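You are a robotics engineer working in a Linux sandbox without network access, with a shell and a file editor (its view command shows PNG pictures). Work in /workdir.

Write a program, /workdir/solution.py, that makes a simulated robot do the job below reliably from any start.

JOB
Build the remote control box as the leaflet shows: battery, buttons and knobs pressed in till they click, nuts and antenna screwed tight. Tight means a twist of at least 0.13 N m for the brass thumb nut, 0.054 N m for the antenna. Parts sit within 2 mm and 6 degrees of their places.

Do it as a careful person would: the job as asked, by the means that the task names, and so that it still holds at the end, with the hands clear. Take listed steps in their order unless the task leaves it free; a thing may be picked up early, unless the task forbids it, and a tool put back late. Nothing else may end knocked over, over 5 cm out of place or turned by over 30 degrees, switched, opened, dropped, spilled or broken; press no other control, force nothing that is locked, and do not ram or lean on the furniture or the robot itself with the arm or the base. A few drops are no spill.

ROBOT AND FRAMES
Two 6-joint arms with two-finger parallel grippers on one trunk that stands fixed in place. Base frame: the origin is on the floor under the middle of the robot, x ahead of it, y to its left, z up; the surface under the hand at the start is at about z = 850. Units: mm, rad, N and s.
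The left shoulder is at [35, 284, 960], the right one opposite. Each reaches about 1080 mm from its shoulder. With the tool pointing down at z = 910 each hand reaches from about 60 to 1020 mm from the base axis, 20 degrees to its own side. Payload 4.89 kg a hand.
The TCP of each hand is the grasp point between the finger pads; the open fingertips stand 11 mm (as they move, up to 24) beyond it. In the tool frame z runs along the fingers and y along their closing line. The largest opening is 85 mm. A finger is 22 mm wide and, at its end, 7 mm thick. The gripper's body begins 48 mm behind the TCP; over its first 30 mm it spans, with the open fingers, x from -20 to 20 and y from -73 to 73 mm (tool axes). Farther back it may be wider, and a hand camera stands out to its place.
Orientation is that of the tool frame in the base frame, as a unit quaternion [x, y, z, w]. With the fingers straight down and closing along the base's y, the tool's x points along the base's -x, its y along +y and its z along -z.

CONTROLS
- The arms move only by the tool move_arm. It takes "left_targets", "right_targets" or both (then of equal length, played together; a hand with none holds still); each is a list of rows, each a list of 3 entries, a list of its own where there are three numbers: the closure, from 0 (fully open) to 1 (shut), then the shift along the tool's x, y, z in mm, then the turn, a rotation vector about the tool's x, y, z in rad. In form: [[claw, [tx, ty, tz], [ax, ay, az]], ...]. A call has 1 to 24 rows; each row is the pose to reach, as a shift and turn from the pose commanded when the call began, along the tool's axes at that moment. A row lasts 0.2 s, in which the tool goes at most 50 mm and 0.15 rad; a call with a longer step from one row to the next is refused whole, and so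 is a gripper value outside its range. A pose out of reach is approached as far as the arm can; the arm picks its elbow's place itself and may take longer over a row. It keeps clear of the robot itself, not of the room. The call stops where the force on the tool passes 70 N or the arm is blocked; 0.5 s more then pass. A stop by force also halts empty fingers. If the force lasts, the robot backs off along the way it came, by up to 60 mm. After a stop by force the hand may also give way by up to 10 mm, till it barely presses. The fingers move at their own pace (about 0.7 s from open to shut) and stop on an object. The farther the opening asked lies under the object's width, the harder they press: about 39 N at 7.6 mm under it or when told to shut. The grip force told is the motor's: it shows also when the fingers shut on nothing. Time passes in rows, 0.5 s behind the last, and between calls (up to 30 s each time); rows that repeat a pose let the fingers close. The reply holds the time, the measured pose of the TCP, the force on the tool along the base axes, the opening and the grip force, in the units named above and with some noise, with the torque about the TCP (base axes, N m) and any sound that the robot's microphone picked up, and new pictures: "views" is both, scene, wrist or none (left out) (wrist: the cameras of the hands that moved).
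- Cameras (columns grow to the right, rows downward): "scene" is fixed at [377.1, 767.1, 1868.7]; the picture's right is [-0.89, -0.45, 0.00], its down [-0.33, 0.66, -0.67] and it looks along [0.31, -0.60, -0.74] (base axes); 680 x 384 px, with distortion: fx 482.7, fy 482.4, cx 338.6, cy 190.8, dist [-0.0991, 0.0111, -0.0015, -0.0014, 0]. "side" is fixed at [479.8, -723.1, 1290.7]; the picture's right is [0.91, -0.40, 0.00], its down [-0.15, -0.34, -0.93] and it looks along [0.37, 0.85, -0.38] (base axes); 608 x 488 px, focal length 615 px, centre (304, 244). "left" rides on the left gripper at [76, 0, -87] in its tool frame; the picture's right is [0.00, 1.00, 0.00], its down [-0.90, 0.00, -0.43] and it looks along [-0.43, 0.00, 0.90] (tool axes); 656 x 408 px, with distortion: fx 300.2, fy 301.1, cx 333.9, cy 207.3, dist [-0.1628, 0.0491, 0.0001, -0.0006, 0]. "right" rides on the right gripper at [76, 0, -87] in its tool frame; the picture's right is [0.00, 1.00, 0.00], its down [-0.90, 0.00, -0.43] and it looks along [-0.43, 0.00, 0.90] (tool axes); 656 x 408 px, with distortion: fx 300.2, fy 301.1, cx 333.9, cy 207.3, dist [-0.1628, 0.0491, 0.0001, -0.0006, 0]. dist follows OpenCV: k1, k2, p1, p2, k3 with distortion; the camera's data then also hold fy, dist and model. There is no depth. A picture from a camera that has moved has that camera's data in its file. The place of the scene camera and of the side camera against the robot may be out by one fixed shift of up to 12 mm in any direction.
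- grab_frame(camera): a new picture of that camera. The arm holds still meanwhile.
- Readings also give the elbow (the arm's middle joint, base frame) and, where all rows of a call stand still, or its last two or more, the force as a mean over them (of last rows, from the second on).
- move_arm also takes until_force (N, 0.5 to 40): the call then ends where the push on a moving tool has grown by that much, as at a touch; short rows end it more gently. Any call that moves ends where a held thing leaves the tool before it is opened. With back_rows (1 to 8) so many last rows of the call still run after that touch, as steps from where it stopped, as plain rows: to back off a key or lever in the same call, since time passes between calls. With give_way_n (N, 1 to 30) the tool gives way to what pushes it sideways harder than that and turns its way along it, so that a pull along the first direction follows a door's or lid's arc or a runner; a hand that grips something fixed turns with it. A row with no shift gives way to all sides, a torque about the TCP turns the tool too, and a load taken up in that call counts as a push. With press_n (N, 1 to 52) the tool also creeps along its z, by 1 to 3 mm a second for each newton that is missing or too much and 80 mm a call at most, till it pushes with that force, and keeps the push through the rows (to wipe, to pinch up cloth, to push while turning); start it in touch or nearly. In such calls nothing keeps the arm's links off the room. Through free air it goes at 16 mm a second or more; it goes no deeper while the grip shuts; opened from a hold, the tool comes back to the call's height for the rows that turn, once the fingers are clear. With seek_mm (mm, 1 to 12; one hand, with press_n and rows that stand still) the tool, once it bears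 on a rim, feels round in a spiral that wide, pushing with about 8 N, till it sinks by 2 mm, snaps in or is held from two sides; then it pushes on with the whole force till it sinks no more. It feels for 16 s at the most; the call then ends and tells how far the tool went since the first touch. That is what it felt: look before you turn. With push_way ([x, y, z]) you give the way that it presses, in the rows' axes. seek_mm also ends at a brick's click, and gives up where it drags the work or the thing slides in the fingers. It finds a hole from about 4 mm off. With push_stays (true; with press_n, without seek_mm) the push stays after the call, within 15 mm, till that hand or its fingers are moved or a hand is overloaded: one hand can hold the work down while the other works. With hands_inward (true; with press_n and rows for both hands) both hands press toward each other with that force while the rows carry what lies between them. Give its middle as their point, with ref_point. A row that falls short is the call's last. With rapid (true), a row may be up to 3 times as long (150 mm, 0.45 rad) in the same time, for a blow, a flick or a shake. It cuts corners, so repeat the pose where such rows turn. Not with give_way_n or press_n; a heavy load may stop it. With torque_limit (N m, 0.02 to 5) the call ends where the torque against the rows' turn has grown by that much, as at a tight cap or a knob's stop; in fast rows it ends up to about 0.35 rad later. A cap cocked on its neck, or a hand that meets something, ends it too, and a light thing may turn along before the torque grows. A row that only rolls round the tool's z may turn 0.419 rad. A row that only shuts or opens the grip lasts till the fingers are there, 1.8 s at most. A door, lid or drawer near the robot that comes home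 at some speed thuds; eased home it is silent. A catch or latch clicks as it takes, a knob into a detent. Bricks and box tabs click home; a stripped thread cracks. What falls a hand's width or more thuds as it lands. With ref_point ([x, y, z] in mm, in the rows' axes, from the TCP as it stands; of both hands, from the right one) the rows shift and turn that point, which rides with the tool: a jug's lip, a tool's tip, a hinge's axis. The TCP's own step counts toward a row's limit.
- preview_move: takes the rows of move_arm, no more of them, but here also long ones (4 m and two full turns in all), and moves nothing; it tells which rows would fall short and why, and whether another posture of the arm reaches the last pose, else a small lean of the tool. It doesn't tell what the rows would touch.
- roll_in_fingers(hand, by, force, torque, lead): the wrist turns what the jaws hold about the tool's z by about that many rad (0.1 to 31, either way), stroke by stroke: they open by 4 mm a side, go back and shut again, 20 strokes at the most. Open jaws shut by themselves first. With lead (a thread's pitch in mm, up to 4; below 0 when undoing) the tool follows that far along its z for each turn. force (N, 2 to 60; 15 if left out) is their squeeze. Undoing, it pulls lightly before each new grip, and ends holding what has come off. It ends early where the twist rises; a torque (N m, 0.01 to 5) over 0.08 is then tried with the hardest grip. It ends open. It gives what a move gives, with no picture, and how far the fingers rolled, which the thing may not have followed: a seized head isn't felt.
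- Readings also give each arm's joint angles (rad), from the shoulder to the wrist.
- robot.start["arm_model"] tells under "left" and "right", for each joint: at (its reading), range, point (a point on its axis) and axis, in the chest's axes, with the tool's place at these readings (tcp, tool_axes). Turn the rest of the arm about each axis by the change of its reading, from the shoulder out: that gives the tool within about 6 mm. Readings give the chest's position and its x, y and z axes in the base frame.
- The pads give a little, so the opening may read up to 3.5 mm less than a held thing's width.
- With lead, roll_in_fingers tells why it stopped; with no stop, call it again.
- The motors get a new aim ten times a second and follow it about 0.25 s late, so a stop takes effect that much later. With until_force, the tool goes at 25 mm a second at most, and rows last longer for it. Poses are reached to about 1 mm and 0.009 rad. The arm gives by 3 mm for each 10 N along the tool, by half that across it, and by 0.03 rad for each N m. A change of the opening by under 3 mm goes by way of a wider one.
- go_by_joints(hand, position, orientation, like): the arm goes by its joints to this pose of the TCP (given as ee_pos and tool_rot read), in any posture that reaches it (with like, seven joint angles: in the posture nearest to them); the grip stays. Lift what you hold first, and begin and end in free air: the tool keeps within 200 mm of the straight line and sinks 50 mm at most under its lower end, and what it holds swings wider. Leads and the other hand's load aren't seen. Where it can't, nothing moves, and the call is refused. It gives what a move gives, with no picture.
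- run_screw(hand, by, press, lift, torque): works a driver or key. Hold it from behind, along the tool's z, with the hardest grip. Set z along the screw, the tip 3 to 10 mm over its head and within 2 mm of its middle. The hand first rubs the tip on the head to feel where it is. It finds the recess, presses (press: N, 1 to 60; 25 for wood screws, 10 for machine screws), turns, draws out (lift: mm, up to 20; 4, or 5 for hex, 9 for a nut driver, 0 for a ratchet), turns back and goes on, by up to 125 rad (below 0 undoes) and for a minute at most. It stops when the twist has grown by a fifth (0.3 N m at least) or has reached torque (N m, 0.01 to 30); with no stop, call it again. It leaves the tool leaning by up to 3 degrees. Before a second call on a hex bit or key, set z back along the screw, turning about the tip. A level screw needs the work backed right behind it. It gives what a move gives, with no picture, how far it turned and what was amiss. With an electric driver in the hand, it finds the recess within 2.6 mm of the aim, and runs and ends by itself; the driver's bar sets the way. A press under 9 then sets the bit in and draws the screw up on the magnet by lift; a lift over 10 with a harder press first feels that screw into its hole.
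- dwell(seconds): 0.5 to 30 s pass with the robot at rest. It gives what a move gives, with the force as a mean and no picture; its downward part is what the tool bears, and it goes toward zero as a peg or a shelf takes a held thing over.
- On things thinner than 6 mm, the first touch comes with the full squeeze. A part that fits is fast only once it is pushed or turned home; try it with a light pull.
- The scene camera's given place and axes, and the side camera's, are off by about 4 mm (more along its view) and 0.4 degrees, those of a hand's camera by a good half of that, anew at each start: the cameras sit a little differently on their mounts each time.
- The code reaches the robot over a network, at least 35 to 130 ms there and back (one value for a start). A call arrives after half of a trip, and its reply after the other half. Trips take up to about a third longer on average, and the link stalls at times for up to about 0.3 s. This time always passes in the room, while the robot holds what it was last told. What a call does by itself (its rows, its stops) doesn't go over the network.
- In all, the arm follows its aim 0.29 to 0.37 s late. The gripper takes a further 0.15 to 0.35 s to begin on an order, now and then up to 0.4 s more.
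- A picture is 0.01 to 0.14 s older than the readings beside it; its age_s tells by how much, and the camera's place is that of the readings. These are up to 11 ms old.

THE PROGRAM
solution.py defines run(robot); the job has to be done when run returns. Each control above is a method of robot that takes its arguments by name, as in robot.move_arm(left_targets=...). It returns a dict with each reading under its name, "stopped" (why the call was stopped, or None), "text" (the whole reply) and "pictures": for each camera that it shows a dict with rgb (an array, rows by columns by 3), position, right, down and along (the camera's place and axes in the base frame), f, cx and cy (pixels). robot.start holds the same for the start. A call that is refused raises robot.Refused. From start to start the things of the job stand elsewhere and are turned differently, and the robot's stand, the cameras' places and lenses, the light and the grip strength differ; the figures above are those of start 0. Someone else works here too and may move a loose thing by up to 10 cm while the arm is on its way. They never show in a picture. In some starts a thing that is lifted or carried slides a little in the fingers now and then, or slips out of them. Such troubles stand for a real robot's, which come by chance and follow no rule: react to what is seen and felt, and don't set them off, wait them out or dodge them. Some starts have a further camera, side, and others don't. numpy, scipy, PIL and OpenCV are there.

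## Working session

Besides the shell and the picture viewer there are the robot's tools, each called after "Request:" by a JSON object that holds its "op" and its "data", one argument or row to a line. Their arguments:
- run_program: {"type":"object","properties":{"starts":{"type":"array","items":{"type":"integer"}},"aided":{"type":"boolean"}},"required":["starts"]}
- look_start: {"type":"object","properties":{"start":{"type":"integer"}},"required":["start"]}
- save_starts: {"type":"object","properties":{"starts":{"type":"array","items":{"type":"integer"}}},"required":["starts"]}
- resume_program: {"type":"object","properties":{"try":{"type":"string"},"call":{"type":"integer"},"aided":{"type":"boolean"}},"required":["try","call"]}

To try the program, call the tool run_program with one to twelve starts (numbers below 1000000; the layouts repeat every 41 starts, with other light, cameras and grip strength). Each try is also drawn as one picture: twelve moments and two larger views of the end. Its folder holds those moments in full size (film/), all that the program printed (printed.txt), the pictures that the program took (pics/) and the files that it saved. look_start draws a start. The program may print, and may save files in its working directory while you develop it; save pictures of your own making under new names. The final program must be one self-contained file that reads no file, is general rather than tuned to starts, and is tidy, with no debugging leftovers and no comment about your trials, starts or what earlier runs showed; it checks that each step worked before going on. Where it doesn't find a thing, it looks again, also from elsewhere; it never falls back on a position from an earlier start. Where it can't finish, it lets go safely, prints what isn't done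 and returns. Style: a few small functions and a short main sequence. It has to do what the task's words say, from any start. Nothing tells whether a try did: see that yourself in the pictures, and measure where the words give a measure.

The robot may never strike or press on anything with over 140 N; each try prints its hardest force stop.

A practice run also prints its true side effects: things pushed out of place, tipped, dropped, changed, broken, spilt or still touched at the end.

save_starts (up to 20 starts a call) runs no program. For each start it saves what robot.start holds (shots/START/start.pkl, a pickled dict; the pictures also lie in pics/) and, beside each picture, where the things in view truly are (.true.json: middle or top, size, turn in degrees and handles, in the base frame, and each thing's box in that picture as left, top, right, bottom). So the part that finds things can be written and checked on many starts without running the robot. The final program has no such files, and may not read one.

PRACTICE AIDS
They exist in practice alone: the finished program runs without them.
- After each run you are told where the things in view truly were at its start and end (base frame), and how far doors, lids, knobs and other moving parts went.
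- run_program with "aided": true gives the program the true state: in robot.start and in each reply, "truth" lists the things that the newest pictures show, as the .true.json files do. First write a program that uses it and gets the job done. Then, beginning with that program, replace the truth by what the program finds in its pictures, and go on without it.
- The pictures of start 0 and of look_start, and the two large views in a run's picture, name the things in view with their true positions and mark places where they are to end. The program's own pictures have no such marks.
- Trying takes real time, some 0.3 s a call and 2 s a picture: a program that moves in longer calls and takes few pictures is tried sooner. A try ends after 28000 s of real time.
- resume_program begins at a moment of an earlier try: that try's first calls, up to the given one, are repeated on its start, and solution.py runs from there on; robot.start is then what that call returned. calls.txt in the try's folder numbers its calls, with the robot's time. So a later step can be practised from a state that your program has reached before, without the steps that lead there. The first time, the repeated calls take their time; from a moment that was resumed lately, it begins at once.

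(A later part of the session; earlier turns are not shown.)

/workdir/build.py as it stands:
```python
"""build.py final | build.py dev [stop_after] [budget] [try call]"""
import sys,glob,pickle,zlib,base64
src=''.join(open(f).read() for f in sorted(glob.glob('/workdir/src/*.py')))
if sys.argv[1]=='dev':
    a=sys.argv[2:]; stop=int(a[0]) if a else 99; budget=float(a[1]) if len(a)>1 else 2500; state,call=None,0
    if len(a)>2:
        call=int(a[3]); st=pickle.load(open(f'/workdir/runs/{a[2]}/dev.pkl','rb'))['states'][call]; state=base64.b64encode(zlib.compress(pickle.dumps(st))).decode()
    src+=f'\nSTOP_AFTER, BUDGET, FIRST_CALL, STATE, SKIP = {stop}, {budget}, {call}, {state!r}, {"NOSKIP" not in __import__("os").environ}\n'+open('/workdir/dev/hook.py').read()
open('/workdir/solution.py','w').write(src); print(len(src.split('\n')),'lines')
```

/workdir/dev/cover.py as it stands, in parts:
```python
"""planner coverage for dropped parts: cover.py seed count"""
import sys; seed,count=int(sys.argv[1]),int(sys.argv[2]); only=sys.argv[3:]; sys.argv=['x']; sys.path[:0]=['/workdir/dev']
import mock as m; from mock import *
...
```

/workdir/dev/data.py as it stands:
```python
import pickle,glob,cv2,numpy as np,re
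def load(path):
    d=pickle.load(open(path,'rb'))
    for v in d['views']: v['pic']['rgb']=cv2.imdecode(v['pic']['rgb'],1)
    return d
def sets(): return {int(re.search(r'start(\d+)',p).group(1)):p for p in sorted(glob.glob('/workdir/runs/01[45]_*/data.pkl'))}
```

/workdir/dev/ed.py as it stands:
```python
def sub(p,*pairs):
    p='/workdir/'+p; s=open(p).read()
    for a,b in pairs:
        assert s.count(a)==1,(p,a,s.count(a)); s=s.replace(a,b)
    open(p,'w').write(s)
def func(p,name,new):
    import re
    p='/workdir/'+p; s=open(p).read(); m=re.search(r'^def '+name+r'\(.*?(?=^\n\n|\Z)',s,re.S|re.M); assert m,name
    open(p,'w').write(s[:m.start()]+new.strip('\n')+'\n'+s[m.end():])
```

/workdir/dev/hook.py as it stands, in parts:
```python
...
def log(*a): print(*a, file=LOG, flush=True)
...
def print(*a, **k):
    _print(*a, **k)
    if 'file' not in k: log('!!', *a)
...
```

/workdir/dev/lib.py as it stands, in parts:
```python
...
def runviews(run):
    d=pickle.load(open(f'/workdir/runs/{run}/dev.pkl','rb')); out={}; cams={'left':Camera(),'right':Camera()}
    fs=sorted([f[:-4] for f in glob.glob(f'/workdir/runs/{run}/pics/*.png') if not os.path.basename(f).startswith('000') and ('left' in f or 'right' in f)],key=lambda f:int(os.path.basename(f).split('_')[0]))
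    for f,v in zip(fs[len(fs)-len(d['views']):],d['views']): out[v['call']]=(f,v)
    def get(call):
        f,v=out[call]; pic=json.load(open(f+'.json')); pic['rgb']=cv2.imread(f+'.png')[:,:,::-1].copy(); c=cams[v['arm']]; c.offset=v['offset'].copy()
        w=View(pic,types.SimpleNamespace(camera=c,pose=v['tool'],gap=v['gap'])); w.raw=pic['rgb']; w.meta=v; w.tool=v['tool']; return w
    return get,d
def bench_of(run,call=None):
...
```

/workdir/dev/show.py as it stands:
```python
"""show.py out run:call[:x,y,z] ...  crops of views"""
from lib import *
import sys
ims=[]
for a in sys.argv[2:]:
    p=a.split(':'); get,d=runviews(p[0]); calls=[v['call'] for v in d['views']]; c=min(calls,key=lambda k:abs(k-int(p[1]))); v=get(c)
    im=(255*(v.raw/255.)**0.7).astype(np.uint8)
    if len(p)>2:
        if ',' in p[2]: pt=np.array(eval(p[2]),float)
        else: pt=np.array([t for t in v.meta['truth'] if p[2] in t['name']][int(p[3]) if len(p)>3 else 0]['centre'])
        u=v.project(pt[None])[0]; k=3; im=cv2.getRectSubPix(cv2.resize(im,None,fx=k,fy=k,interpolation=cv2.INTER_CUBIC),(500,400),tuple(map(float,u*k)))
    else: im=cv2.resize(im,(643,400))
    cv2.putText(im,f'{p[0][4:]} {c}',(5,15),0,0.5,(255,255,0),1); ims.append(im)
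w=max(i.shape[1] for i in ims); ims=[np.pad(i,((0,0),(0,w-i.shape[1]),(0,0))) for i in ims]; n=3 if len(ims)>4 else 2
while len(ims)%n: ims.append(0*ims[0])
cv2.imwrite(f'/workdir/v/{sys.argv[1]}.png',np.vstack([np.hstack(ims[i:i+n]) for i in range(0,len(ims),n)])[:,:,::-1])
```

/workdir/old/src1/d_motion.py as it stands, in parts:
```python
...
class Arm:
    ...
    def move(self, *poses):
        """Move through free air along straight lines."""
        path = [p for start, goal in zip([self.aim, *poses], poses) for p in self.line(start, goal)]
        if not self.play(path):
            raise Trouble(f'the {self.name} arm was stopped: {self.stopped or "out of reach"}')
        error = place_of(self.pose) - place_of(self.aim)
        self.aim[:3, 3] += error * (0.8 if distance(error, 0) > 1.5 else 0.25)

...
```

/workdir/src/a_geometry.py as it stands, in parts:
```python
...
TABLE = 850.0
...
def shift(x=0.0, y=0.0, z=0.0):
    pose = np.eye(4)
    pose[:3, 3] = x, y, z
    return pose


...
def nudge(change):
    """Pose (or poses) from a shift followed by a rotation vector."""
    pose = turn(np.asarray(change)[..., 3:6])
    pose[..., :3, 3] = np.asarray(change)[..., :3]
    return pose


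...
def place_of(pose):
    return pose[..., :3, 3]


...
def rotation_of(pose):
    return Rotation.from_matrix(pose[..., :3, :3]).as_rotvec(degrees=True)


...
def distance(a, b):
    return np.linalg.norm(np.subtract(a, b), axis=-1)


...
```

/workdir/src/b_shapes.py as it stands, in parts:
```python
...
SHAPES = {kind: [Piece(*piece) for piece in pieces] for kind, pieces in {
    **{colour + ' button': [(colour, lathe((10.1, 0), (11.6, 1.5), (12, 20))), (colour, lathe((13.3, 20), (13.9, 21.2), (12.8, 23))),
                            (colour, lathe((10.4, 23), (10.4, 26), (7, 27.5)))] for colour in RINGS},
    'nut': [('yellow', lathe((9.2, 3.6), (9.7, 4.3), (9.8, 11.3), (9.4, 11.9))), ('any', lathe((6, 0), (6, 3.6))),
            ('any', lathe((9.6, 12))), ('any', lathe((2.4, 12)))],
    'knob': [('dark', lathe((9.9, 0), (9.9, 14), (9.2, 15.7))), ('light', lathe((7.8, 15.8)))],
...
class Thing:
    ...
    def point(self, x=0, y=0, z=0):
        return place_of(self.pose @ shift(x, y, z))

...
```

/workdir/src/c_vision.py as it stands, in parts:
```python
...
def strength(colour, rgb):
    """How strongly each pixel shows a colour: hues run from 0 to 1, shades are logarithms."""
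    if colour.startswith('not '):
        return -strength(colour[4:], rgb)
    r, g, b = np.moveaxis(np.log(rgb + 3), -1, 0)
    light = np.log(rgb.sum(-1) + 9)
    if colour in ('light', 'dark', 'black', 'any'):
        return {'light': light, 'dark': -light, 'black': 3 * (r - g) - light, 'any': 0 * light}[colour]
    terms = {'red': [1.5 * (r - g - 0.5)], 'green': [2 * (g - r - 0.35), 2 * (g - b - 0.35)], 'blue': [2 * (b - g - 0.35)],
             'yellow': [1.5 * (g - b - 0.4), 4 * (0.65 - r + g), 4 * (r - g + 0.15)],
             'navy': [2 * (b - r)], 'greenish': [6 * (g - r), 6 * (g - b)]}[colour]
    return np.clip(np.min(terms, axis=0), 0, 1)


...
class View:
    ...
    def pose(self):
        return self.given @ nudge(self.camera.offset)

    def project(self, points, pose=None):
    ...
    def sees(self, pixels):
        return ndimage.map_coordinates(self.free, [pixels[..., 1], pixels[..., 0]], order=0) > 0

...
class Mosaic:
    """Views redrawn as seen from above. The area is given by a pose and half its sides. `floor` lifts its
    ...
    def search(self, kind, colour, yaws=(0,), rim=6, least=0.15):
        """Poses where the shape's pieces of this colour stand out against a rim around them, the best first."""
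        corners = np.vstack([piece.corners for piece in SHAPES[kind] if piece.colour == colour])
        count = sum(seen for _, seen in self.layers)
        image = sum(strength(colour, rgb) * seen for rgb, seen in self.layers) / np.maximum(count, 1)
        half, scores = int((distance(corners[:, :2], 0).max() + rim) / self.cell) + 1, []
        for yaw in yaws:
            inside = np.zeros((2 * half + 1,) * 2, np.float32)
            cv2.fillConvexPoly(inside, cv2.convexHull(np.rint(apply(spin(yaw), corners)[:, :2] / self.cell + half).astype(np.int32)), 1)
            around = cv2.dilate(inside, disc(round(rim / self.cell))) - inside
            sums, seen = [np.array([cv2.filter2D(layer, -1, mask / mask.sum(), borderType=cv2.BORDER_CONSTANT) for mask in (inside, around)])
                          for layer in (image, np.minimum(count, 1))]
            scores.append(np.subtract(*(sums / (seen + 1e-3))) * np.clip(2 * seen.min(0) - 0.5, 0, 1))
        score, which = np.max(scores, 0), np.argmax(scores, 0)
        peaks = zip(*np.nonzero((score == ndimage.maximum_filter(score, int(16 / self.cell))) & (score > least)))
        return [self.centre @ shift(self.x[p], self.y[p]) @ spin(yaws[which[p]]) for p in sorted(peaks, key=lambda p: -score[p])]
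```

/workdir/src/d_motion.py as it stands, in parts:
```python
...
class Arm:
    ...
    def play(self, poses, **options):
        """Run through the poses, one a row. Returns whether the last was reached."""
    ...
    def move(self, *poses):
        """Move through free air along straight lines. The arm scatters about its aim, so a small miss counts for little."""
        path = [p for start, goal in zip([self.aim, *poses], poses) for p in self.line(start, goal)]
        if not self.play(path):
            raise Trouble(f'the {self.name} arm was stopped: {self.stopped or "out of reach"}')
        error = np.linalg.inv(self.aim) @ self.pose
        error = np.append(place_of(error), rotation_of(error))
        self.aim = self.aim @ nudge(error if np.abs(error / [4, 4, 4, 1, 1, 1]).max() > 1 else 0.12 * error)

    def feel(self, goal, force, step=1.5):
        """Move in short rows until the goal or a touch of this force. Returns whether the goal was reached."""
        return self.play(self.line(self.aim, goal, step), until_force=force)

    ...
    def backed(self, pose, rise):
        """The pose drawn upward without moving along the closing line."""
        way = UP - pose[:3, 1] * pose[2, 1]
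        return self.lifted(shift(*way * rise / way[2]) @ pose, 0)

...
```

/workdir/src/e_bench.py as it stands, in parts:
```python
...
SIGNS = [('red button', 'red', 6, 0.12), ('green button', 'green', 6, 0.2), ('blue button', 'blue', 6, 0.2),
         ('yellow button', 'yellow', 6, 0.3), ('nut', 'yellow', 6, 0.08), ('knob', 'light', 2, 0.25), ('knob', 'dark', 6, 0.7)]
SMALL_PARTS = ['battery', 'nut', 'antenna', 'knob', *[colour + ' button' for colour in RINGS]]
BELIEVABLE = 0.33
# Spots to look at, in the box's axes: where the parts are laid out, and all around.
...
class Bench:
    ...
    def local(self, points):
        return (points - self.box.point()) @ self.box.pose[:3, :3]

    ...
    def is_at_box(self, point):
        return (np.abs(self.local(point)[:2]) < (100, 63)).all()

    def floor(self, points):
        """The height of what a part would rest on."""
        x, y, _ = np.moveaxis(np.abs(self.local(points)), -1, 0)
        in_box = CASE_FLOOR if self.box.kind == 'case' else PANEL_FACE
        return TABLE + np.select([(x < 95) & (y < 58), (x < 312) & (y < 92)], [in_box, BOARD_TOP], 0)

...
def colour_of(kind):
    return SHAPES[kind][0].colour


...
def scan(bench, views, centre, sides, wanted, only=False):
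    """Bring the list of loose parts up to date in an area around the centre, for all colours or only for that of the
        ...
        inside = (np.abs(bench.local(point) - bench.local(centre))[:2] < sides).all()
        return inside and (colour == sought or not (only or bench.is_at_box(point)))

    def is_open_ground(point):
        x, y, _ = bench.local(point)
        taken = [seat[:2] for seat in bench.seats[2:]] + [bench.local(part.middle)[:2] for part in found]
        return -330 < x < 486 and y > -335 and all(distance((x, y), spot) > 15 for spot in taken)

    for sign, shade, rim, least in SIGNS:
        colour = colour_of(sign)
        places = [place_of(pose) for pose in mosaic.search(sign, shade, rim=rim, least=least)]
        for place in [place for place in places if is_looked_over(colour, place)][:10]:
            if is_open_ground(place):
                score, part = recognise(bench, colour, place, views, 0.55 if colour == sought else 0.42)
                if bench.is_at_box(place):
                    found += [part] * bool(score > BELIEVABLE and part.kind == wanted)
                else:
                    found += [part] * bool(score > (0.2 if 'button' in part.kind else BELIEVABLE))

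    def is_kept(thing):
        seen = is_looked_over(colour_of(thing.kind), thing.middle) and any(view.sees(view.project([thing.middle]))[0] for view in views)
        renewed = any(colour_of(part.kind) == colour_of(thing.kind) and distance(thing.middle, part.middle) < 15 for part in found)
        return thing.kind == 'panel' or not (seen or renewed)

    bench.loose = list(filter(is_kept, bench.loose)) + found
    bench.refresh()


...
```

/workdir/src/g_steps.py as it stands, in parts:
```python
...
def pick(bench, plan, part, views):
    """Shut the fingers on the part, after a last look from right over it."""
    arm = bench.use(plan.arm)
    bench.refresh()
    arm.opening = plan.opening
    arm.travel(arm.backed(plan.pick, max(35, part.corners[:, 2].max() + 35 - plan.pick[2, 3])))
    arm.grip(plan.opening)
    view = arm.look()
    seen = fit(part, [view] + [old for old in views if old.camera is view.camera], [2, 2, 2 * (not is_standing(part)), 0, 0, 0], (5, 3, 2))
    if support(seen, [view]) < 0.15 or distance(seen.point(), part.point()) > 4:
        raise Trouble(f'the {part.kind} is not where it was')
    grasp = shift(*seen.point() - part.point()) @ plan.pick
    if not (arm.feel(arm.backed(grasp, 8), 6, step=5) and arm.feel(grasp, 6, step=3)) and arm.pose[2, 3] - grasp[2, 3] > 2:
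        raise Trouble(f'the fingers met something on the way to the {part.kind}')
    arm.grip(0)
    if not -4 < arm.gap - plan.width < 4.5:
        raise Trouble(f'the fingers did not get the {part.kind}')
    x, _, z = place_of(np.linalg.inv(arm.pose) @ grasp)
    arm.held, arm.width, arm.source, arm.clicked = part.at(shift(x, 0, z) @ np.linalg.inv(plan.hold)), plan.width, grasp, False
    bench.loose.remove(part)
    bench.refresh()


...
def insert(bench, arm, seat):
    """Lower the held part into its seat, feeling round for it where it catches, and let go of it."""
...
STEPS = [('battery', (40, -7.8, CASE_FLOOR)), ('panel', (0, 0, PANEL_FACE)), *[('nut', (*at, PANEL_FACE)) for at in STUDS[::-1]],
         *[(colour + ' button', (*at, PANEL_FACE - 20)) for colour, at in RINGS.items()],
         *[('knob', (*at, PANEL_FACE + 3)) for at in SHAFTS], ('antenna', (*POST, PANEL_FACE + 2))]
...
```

```bash
cd /workdir/dev && cat > t_dark.py <<'E'
from lib import *
import re,sys
S0=strength
def groups(run):
    out=[];cur=None
    for l in open(f'/workdir/runs/{run}/log.txt'):
        if l.startswith(('> survey','> look_closely')): cur=[]
        elif l.startswith(('< survey','< look_closely')): out.append((l.split()[1],cur)); cur=None
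        elif cur is not None and re.match(r'\s+#\d+ look',l): cur.append(int(l.split()[0][1:]))
    return out
def peaks(m,w):
    global strength
    def st(c,rgb):
        r,g,b=np.moveaxis(np.log(rgb+3),-1,0); return w*np.minimum(r-g,0.08)-np.log(rgb.sum(-1)+9)
    strength=st
    ls=np.arange(0.2,2.1,0.1); P=m.search('knob','dark',rim=6,least=0.2); n=[len(m.search('knob','dark',rim=6,least=l)) for l in (0.4,0.55,0.7,0.85,1.0,1.3)]
    strength=S0
    return P,n
for run in sys.argv[1:]:
    get,d=runviews(run); meta={v['call']:v for v in d['views']}; k=0
    for name,g in groups(run):
        if not g: continue
        T=[t for c in g for t in meta[c]['truth'] if 'knob' in t['name']]
        ly=[t for t in T if t.get('tilt',0)>20]
        if not ly: continue
        k+=1
        if k>9: break
        b=bench_of(run,g[-1]); b=b[0] if isinstance(b,tuple) else b; true=np.array(ly[0]['centre'],float); V=[get(c) for c in g]
        if not any(v.sees(v.project(true[None]))[0] for v in V): continue
        area=shift(*true[:2],TABLE)@shift(*-b.box.point())@b.box.pose
        m=Mosaic(V,area,(120,120),1,lambda p:b.floor(p)+15,[b.box,*b.fixtures]); out=f'{run[:3]}{run[9:]} {g[0]} {name[:4]} {b.local(true).round()}'
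        for w in (0,1.5,3):
            P,n=peaks(m,w); isk=[min(distance(place_of(p)[:2],t['centre'][:2]) for t in T)<12 for p in P]
            i=next((i for i,p in enumerate(P) if distance(place_of(p)[:2],true[:2])<10),None)
            lev=None if i is None else max([0.2]+[l for l,c in zip((0.4,0.55,0.7,0.85,1.0,1.3),n) if c>i])
            out+=f' | w{w} lev {lev} above {None if i is None else i-sum(isk[:i])} false>.55 {n[1]-sum(isk[:n[1]])}'
        print(out,flush=True)
E
export OMP_NUM_THREADS=1; grep -l 'knob.*true tilt [2-9][0-9]\|knob.*true tilt 1[0-9][0-9]' ../runs/0{19,20,21}_*/log.txt | tr '\n' ' '; (timeout 560 python3 t_dark.py 021_start14 020_start46 020_start20 2>&1 | cut -c1-200 > /tmp/a.txt) & (timeout 560 python3 t_dark.py 021_start56 021_start57 021_start63 021_start46 020_start4 2>&1 | cut -c1-200 > /tmp/b.txt); wait; echo; cat /tmp/a.txt /tmp/b.txt | tail -50
```

```text
../runs/019_start20/log.txt ../runs/019_start27/log.txt ../runs/019_start3/log.txt ../runs/019_start4/log.txt ../runs/019_start8/log.txt ../runs/020_start14/log.txt ../runs/020_start20/log.txt ../runs/020_start21/log.txt ../runs/020_start4/log.txt ../runs/020_start46/log.txt ../runs/020_start48/log.txt ../runs/020_start60/log.txt ../runs/021_start14/log.txt ../runs/021_start46/log.txt ../runs/021_start56/log.txt ../runs/021_start57/log.txt ../runs/021_start63/log.txt 
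02114 336 look [-143.   65.   19.] | w0 lev 0.4 above 7 false>.55 3 | w1.5 lev 0.4 above 7 false>.55 3 | w3 lev 0.4 above 7 false>.55 3
02114 341 surv [-143.   65.   19.] | w0 lev 0.55 above 1 false>.55 2 | w1.5 lev 0.55 above 1 false>.55 2 | w3 lev 0.55 above 1 false>.55 2
02114 353 look [-143.   65.   19.] | w0 lev None above None false>.55 3 | w1.5 lev None above None false>.55 3 | w3 lev None above None false>.55 3
02114 360 surv [-143.   65.   19.] | w0 lev 0.2 above 4 false>.55 3 | w1.5 lev 0.2 above 4 false>.55 3 | w3 lev 0.2 above 4 false>.55 3
02114 366 surv [-143.   65.   19.] | w0 lev None above None false>.55 1 | w1.5 lev None above None false>.55 1 | w3 lev None above None false>.55 1
02114 378 surv [-143.   65.   19.] | w0 lev 0.7 above 5 false>.55 7 | w1.5 lev 0.7 above 5 false>.55 7 | w3 lev 0.7 above 5 false>.55 7
02114 384 look [-143.   65.   19.] | w0 lev 0.55 above 2 false>.55 4 | w1.5 lev 0.55 above 2 false>.55 4 | w3 lev 0.55 above 2 false>.55 4
02046 21 surv [236. 109.  10.] | w0 lev 1.0 above 0 false>.55 0 | w1.5 lev 1.0 above 0 false>.55 0 | w3 lev 1.0 above 0 false>.55 0
02046 27 look [236. 109.  10.] | w0 lev 1.0 above 0 false>.55 1 | w1.5 lev 1.0 above 0 false>.55 1 | w3 lev 1.0 above 0 false>.55 1
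02046 75 look [235. 110.  10.] | w0 lev 1.0 above 1 false>.55 2 | w1.5 lev 1.0 above 1 false>.55 2 | w3 lev 1.0 above 1 false>.55 2
02046 117 look [235. 108.  10.] | w0 lev 0.7 above 1 false>.55 2 | w1.5 lev 0.7 above 1 false>.55 2 | w3 lev 0.7 above 1 false>.55 2
02046 215 look [234. 107.  10.] | w0 lev 1.0 above 0 false>.55 4 | w1.5 lev 1.0 above 0 false>.55 4 | w3 lev 1.0 above 0 false>.55 4
02046 237 look [234. 108.  10.] | w0 lev 1.0 above 0 false>.55 3 | w1.5 lev 1.0 above 0 false>.55 3 | w3 lev 1.0 above 0 false>.55 3
02046 259 look [234. 109.  10.] | w0 lev 1.0 above 0 false>.55 2 | w1.5 lev 1.0 above 0 false>.55 2 | w3 lev 1.0 above 0 false>.55 2
02046 281 look [234. 108.  10.] | w0 lev 0.85 above 1 false>.55 2 | w1.5 lev 0.85 above 1 false>.55 2 | w3 lev 0.85 above 1 false>.55 2
02020 492 surv [26.  2. 68.] | w0 lev None above None false>.55 3 | w1.5 lev None above None false>.55 3 | w3 lev None above None false>.55 3
02020 500 look [26.  2. 68.] | w0 lev None above None false>.55 2 | w1.5 lev None above None false>.55 2 | w3 lev None above None false>.55 2
02020 522 look [27.  2. 68.] | w0 lev 0.4 above 3 false>.55 1 | w1.5 lev 0.4 above 3 false>.55 1 | w3 lev 0.4 above 3 false>.55 1
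02020 529 look [27.  2. 68.] | w0 lev None above None false>.55 0 | w1.5 lev None above None false>.55 0 | w3 lev None above None false>.55 0
02020 553 look [27.  2. 68.] | w0 lev 0.4 above 3 false>.55 1 | w1.5 lev 0.4 above 3 false>.55 1 | w3 lev 0.4 above 3 false>.55 1
02020 560 look [27.  2. 68.] | w0 lev None above None false>.55 1 | w1.5 lev None above None false>.55 1 | w3 lev None above None false>.55 1
02020 584 look [27.  2. 68.] | w0 lev 0.2 above 3 false>.55 1 | w1.5 lev 0.2 above 3 false>.55 1 | w3 lev 0.2 above 3 false>.55 1
02020 591 look [27.  2. 68.] | w0 lev None above None false>.55 1 | w1.5 lev None above None false>.55 1 | w3 lev None above None false>.55 1
02156 20 surv [322.   4.  12.] | w0 lev None above None false>.55 4 | w1.5 lev None above None false>.55 4 | w3 lev None above None false>.55 4
02156 26 look [322.   4.  12.] | w0 lev 0.55 above 3 false>.55 4 | w1.5 lev 0.55 above 3 false>.55 4 | w3 lev 0.55 above 3 false>.55 4
02156 74 look [322.   4.  12.] | w0 lev None above None false>.55 5 | w1.5 lev None above None false>.55 5 | w3 lev None above None false>.55 5
02156 170 look [323.   3.  12.] | w0 lev None above None false>.55 4 | w1.5 lev None above None false>.55 4 | w3 lev None above None false>.55 4
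02156 192 look [323.   4.  12.] | w0 lev None above None false>.55 8 | w1.5 lev None above None false>.55 8 | w3 lev None above None false>.55 8
02156 215 look [323.   5.  12.] | w0 lev None above None false>.55 3 | w1.5 lev None above None false>.55 3 | w3 lev None above None false>.55 3
02163 21 surv [334. -80.  10.] | w0 lev 1.0 above 0 false>.55 1 | w1.5 lev 1.0 above 0 false>.55 1 | w3 lev 1.0 above 0 false>.55 1
02163 27 look [334. -80.  10.] | w0 lev 1.0 above 0 false>.55 2 | w1.5 lev 1.0 above 0 false>.55 2 | w3 lev 1.0 above 0 false>.55 2
02163 74 look [333. -80.  10.] | w0 lev None above None false>.55 3 | w1.5 lev None above None false>.55 3 | w3 lev None above None false>.55 3
02163 116 look [334. -81.  10.] | w0 lev 1.0 above 0 false>.55 1 | w1.5 lev 1.0 above 0 false>.55 1 | w3 lev 1.0 above 0 false>.55 1
02163 154 look [334. -81.  10.] | w0 lev None above None false>.55 3 | w1.5 lev None above None false>.55 3 | w3 lev None above None false>.55 3
02163 199 look [335. -81.  10.] | w0 lev None above None false>.55 3 | w1.5 lev None above None false>.55 3 | w3 lev None above None false>.55 3
02146 21 surv [236. 109.  10.] | w0 lev 1.0 above 0 false>.55 0 | w1.5 lev 1.0 above 0 false>.55 0 | w3 lev 1.0 above 0 false>.55 0
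02146 27 look [236. 109.  10.] | w0 lev 1.0 above 0 false>.55 1 | w1.5 lev 1.0 above 0 false>.55 1 | w3 lev 1.0 above 0 false>.55 1
02146 43 look [236. 109.  10.] | w0 lev 1.0 above 1 false>.55 3 | w1.5 lev 1.0 above 1 false>.55 3 | w3 lev 1.0 above 1 false>.55 3
02146 50 look [236. 109.  10.] | w0 lev 1.3 above 0 false>.55 4 | w1.5 lev 1.3 above 0 false>.55 4 | w3 lev 1.3 above 0 false>.55 4
02146 118 look [235. 110.  10.] | w0 lev 1.0 above 1 false>.55 2 | w1.5 lev 1.0 above 1 false>.55 2 | w3 lev 1.0 above 1 false>.55 2
02146 164 look [235. 109.  10.] | w0 lev 0.85 above 0 false>.55 2 | w1.5 lev 0.85 above 0 false>.55 2 | w3 lev 0.85 above 0 false>.55 2
02146 238 look [234. 107.  10.] | w0 lev 1.0 above 0 false>.55 4 | w1.5 lev 1.0 above 0 false>.55 4 | w3 lev 1.0 above 0 false>.55 4
0204 21 surv [303. 113.  10.] | w0 lev 0.85 above 0 false>.55 1 | w1.5 lev 0.85 above 0 false>.55 1 | w3 lev 0.85 above 0 false>.55 1
0204 74 look [302. 114.  10.] | w0 lev 0.85 above 0 false>.55 3 | w1.5 lev 0.85 above 0 false>.55 3 | w3 lev 0.85 above 0 false>.55 3
0204 111 look [302. 114.  10.] | w0 lev 1.0 above 1 false>.55 1 | w1.5 lev 1.0 above 1 false>.55 1 | w3 lev 1.0 above 1 false>.55 1
0204 168 look [301. 114.  10.] | w0 lev 1.0 above 1 false>.55 3 | w1.5 lev 1.0 above 1 false>.55 3 | w3 lev 1.0 above 1 false>.55 3
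0204 190 look [301. 112.  10.] | w0 lev 1.0 above 1 false>.55 2 | w1.5 lev 1.0 above 1 false>.55 2 | w3 lev 1.0 above 1 false>.55 2
0204 213 look [301. 114.  10.] | w0 lev 1.0 above 0 false>.55 2 | w1.5 lev 1.0 above 0 false>.55 2 | w3 lev 1.0 above 0 false>.55 2
0204 236 look [301. 113.  10.] | w0 lev None above None false>.55 6 | w1.5 lev None above None false>.55 6 | w3 lev None above None false>.55 6
```

```bash
cd /workdir/dev && sed -i 's/^    global strength$/    import lib/; s/^    strength=st$/    lib.strength=st/; s/^    strength=S0$/    lib.strength=S0/; s/if k>9: break/if k>7: break/' t_dark.py && sed -i "s/ | w{w} lev {lev} above {None if i is None else i-sum(isk\[:i\])} false>.55 {/ | {lev} {None if i is None else i-sum(isk[:i])} f{/" t_dark.py; export OMP_NUM_THREADS=1; (timeout 560 python3 t_dark.py 021_start14 020_start20 2>&1 | cut -c1-200 > /tmp/a.txt) & (timeout 560 python3 t_dark.py 021_start56 021_start57 020_start21 2>&1 | cut -c1-200 > /tmp/b.txt); wait; cat /tmp/a.txt /tmp/b.txt | tail -30; python3 show.py a 020_start20:500:knob:0 020_start20:522:knob:0 020_start20:524:knob:0 021_start56:26:551,-342,862 2>&1 | cut -c1-200 | tail -3
```

```text
02114 336 look [-143.   65.   19.] | 0.4 7 f3 | 0.55 2 f4 | 0.55 3 f7
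02114 341 surv [-143.   65.   19.] | 0.55 1 f2 | 0.7 1 f2 | 0.85 1 f5
02114 353 look [-143.   65.   19.] | None None f3 | None None f5 | None None f8
02114 360 surv [-143.   65.   19.] | 0.2 4 f3 | 0.4 5 f3 | 0.4 8 f8
02114 366 surv [-143.   65.   19.] | None None f1 | None None f1 | 0.85 1 f2
02020 492 surv [26.  2. 68.] | None None f3 | 0.7 0 f4 | 1.0 0 f7
02020 500 look [26.  2. 68.] | None None f2 | 0.55 2 f5 | 1.0 1 f11
02020 522 look [27.  2. 68.] | 0.4 3 f1 | 0.55 0 f1 | 0.7 0 f5
02020 529 look [27.  2. 68.] | None None f0 | 0.4 1 f1 | 0.7 1 f7
02020 553 look [27.  2. 68.] | 0.4 3 f1 | 0.55 1 f2 | 0.7 0 f6
02020 560 look [27.  2. 68.] | None None f1 | 0.4 1 f1 | 0.7 1 f5
02156 20 surv [322.   4.  12.] | None None f4 | None None f4 | None None f6
02156 26 look [322.   4.  12.] | 0.55 3 f4 | 0.7 3 f5 | 0.7 3 f5
02156 74 look [322.   4.  12.] | None None f5 | None None f5 | None None f7
02156 170 look [323.   3.  12.] | None None f4 | None None f5 | None None f4
```

View /workdir/v/a.png

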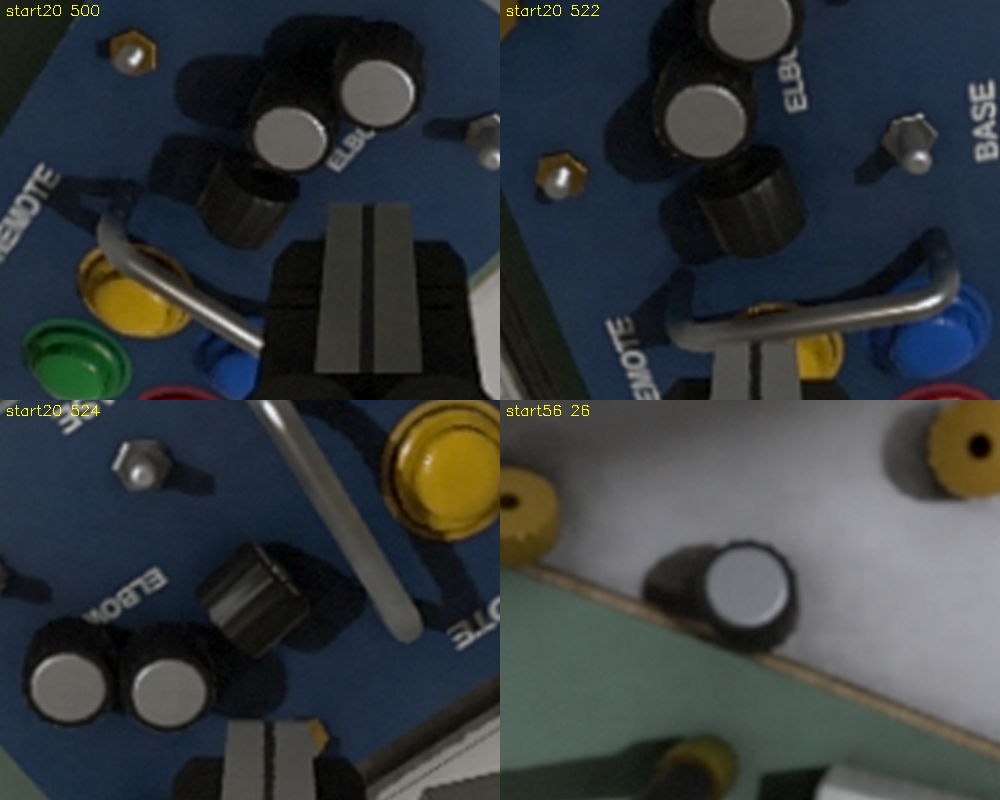

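```bash
cd /workdir && cat > /tmp/e2.py <<'E'
import sys; sys.path.insert(0,'/workdir/dev')
from ed import *
sub('src/c_vision.py',
 ("'black': 3 * (r - g) - light", "'black': 3 * np.minimum(r - g, 0.08) - light"),
 ("""        \"\"\"Poses where the shape's pieces of this colour stand out against a rim around them, the best first.\"\"\"
        corners = np.vstack([piece.corners for piece in SHAPES[kind] if piece.colour == colour])
""", """        \"\"\"Poses where the shape's pieces of this colour, or else all of it, stand out against a rim around them,
        the best first.\"\"\"
        pieces = [piece for piece in SHAPES[kind] if piece.colour == colour] or SHAPES[kind]
        corners = np.vstack([piece.corners for piece in pieces])
"""))
sub('src/e_bench.py',
 ("""('knob', 'dark', 6, 0.7)]
""", """('knob', 'dark', 6, 0.7)]
FAINT_SIGNS = {'knob': [('knob', 'black', 6, 0.5)]}
"""),
 ("""    for sign, shade, rim, least in SIGNS:
        colour = colour_of(sign)
""", """    def follow(sign, shade, rim, least):
        colour = colour_of(sign)
"""),
 ("""                if bench.is_at_box(place):
                    found += [part] * bool(score > BELIEVABLE and part.kind == wanted)
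                else:
                    found += [part] * bool(score > (0.2 if 'button' in part.kind else BELIEVABLE))
""", """                if bench.is_at_box(place):
                    believed = score > BELIEVABLE and part.kind == wanted
                else:
                    believed = score > (0.2 if 'button' in part.kind else BELIEVABLE)
                if believed:
                    found.append(part)
"""),
 ("""    bench.loose = list(filter(is_kept, bench.loose)) + found
""", """    for sign in SIGNS:
        follow(*sign)
    for sign in FAINT_SIGNS.get(wanted, []):
        if all(part.kind != wanted for part in found):
            follow(*sign)
    bench.loose = list(filter(is_kept, bench.loose)) + found
"""))
sub('src/d_motion.py',
 ("""        \"\"\"Move through free air along straight lines. The arm scatters about its aim, so a small miss counts for little.\"\"\"
""", """        \"\"\"Move through free air along straight lines.\"\"\"
"""),
 ("""        error = np.linalg.inv(self.aim) @ self.pose
        error = np.append(place_of(error), rotation_of(error))
        self.aim = self.aim @ nudge(error if np.abs(error / [4, 4, 4, 1, 1, 1]).max() > 1 else 0.12 * error)
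""", """        self.check_aim()

    def check_aim(self):
        \"\"\"Hold the aim against the pose reached in free air. The arm scatters, so a small miss counts for little.\"\"\"
        error = np.linalg.inv(self.aim) @ self.pose
        error = np.append(place_of(error), rotation_of(error))
        self.aim = self.aim @ nudge(error if np.abs(error / [4, 4, 3, 1, 1, 1]).max() > 1 else 0.12 * error)
"""))
sub('src/g_steps.py',
 ("""    if not (arm.feel(arm.backed(grasp, 8), 6, step=5) and arm.feel(grasp, 6, step=3)) and arm.pose[2, 3] - grasp[2, 3] > 2:
""", """    if arm.feel(arm.backed(grasp, 8), 6, step=5):
        arm.check_aim()
        arm.feel(grasp, 6, step=3)
    if arm.pose[2, 3] - grasp[2, 3] > (2 if arm.stopped else 3.5):
"""))
E
python3 /tmp/e2.py && cd dev && cat > t14.py <<'E'
from lib import *
import time
def B(run,c):
    b=bench_of(run,c); return b[0] if isinstance(b,tuple) else b
run='021_start14'; get,d=runviews(run); b=B(run,338); b.loose=[t for t in b.loose if t.kind!='knob']
t=time.process_time(); scan(b,[get(336),get(338)],b.box.point(-145,69,17),(70,70),'knob'); print([(p.kind,b.local(p.middle).round(),p.pose[2,2].round(2)) for p in b.loose],time.process_time()-t)
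p=[p for p in b.loose if p.kind=='knob'][0]
import cover
print(cover.play(b,b.loose.pop(b.loose.index(p)),STEPS[10][1]))
E
sed -i 's/^import sys; seed,count=int(sys.argv\[1\]),int(sys.argv\[2\])/import sys; seed,count=(int(sys.argv[1]),int(sys.argv[2])) if __name__=="__main__" else (0,0)/' cover.py
cat > t20.py <<'E'
from lib import *
import time
def B(run,c):
    b=bench_of(run,c); return b[0] if isinstance(b,tuple) else b
run='020_start20'; get,d=runviews(run); calls=[v['call'] for v in d['views']]
for a,z in ((515,521),(546,552),(522,528)):
    g=[c for c in calls if a<=c<=z]; b=B(run,g[-1]); b.loose=[t for t in b.loose if t.kind!='knob']
    print(g,len(b.seats),[b.local(np.array(t['centre'])).round() for t in get(g[0]).meta['truth'] if 'knob' in t['name']])
    t=time.process_time(); scan(b,[get(c) for c in g],b.box.point(),(100,63),'knob',only=True); print('  ',[(p.kind,b.local(p.middle).round(),p.pose[2,2].round(2)) for p in b.loose],round(time.process_time()-t))
E
export OMP_NUM_THREADS=1; (python3 t14.py 2>&1 | cut -c1-250 | tail -5) & python3 t20.py 2>&1 | cut -c1-250 | tail; wait
```

```text
[518, 520] 9 [array([27.,  2., 68.]), array([52.,  6., 69.]), array([69., -6., 66.])]
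   [('knob', array([68., -6., 68.]), np.float64(1.0))] 5
[549, 551] 9 [array([27.,  2., 68.]), array([52.,  6., 69.]), array([68., -9., 66.])]
   [('knob', array([66., -9., 68.]), np.float64(1.0))] 5
[522, 524, 527] 9 [array([27.,  2., 68.]), array([52.,  6., 69.]), array([69., -7., 66.])]
   [('knob', array([68., -6., 68.]), np.float64(1.0))] 11
[('antenna', array([285.,   6.,  15.]), np.float64(1.0)), ('knob', array([-144.,   65.,   19.]), np.float64(0.06))] 32.336834671999995
['DRAG18:35[-24.   6.]', 'l123:35/3>87', 'l32:27/58>2', 'seat2']
```

```bash
cd /workdir && (timeout 400 python3 dev/mock.py 8 2>&1 | tail -2 | cut -c1-200) && cp -r src old/src_022 && NOSKIP=1 python3 build.py dev 99 2300
```

```text
the box is built
== start 8 clock 728 calls 313 pics 71 cpu 85 not home []
1540 lines
```

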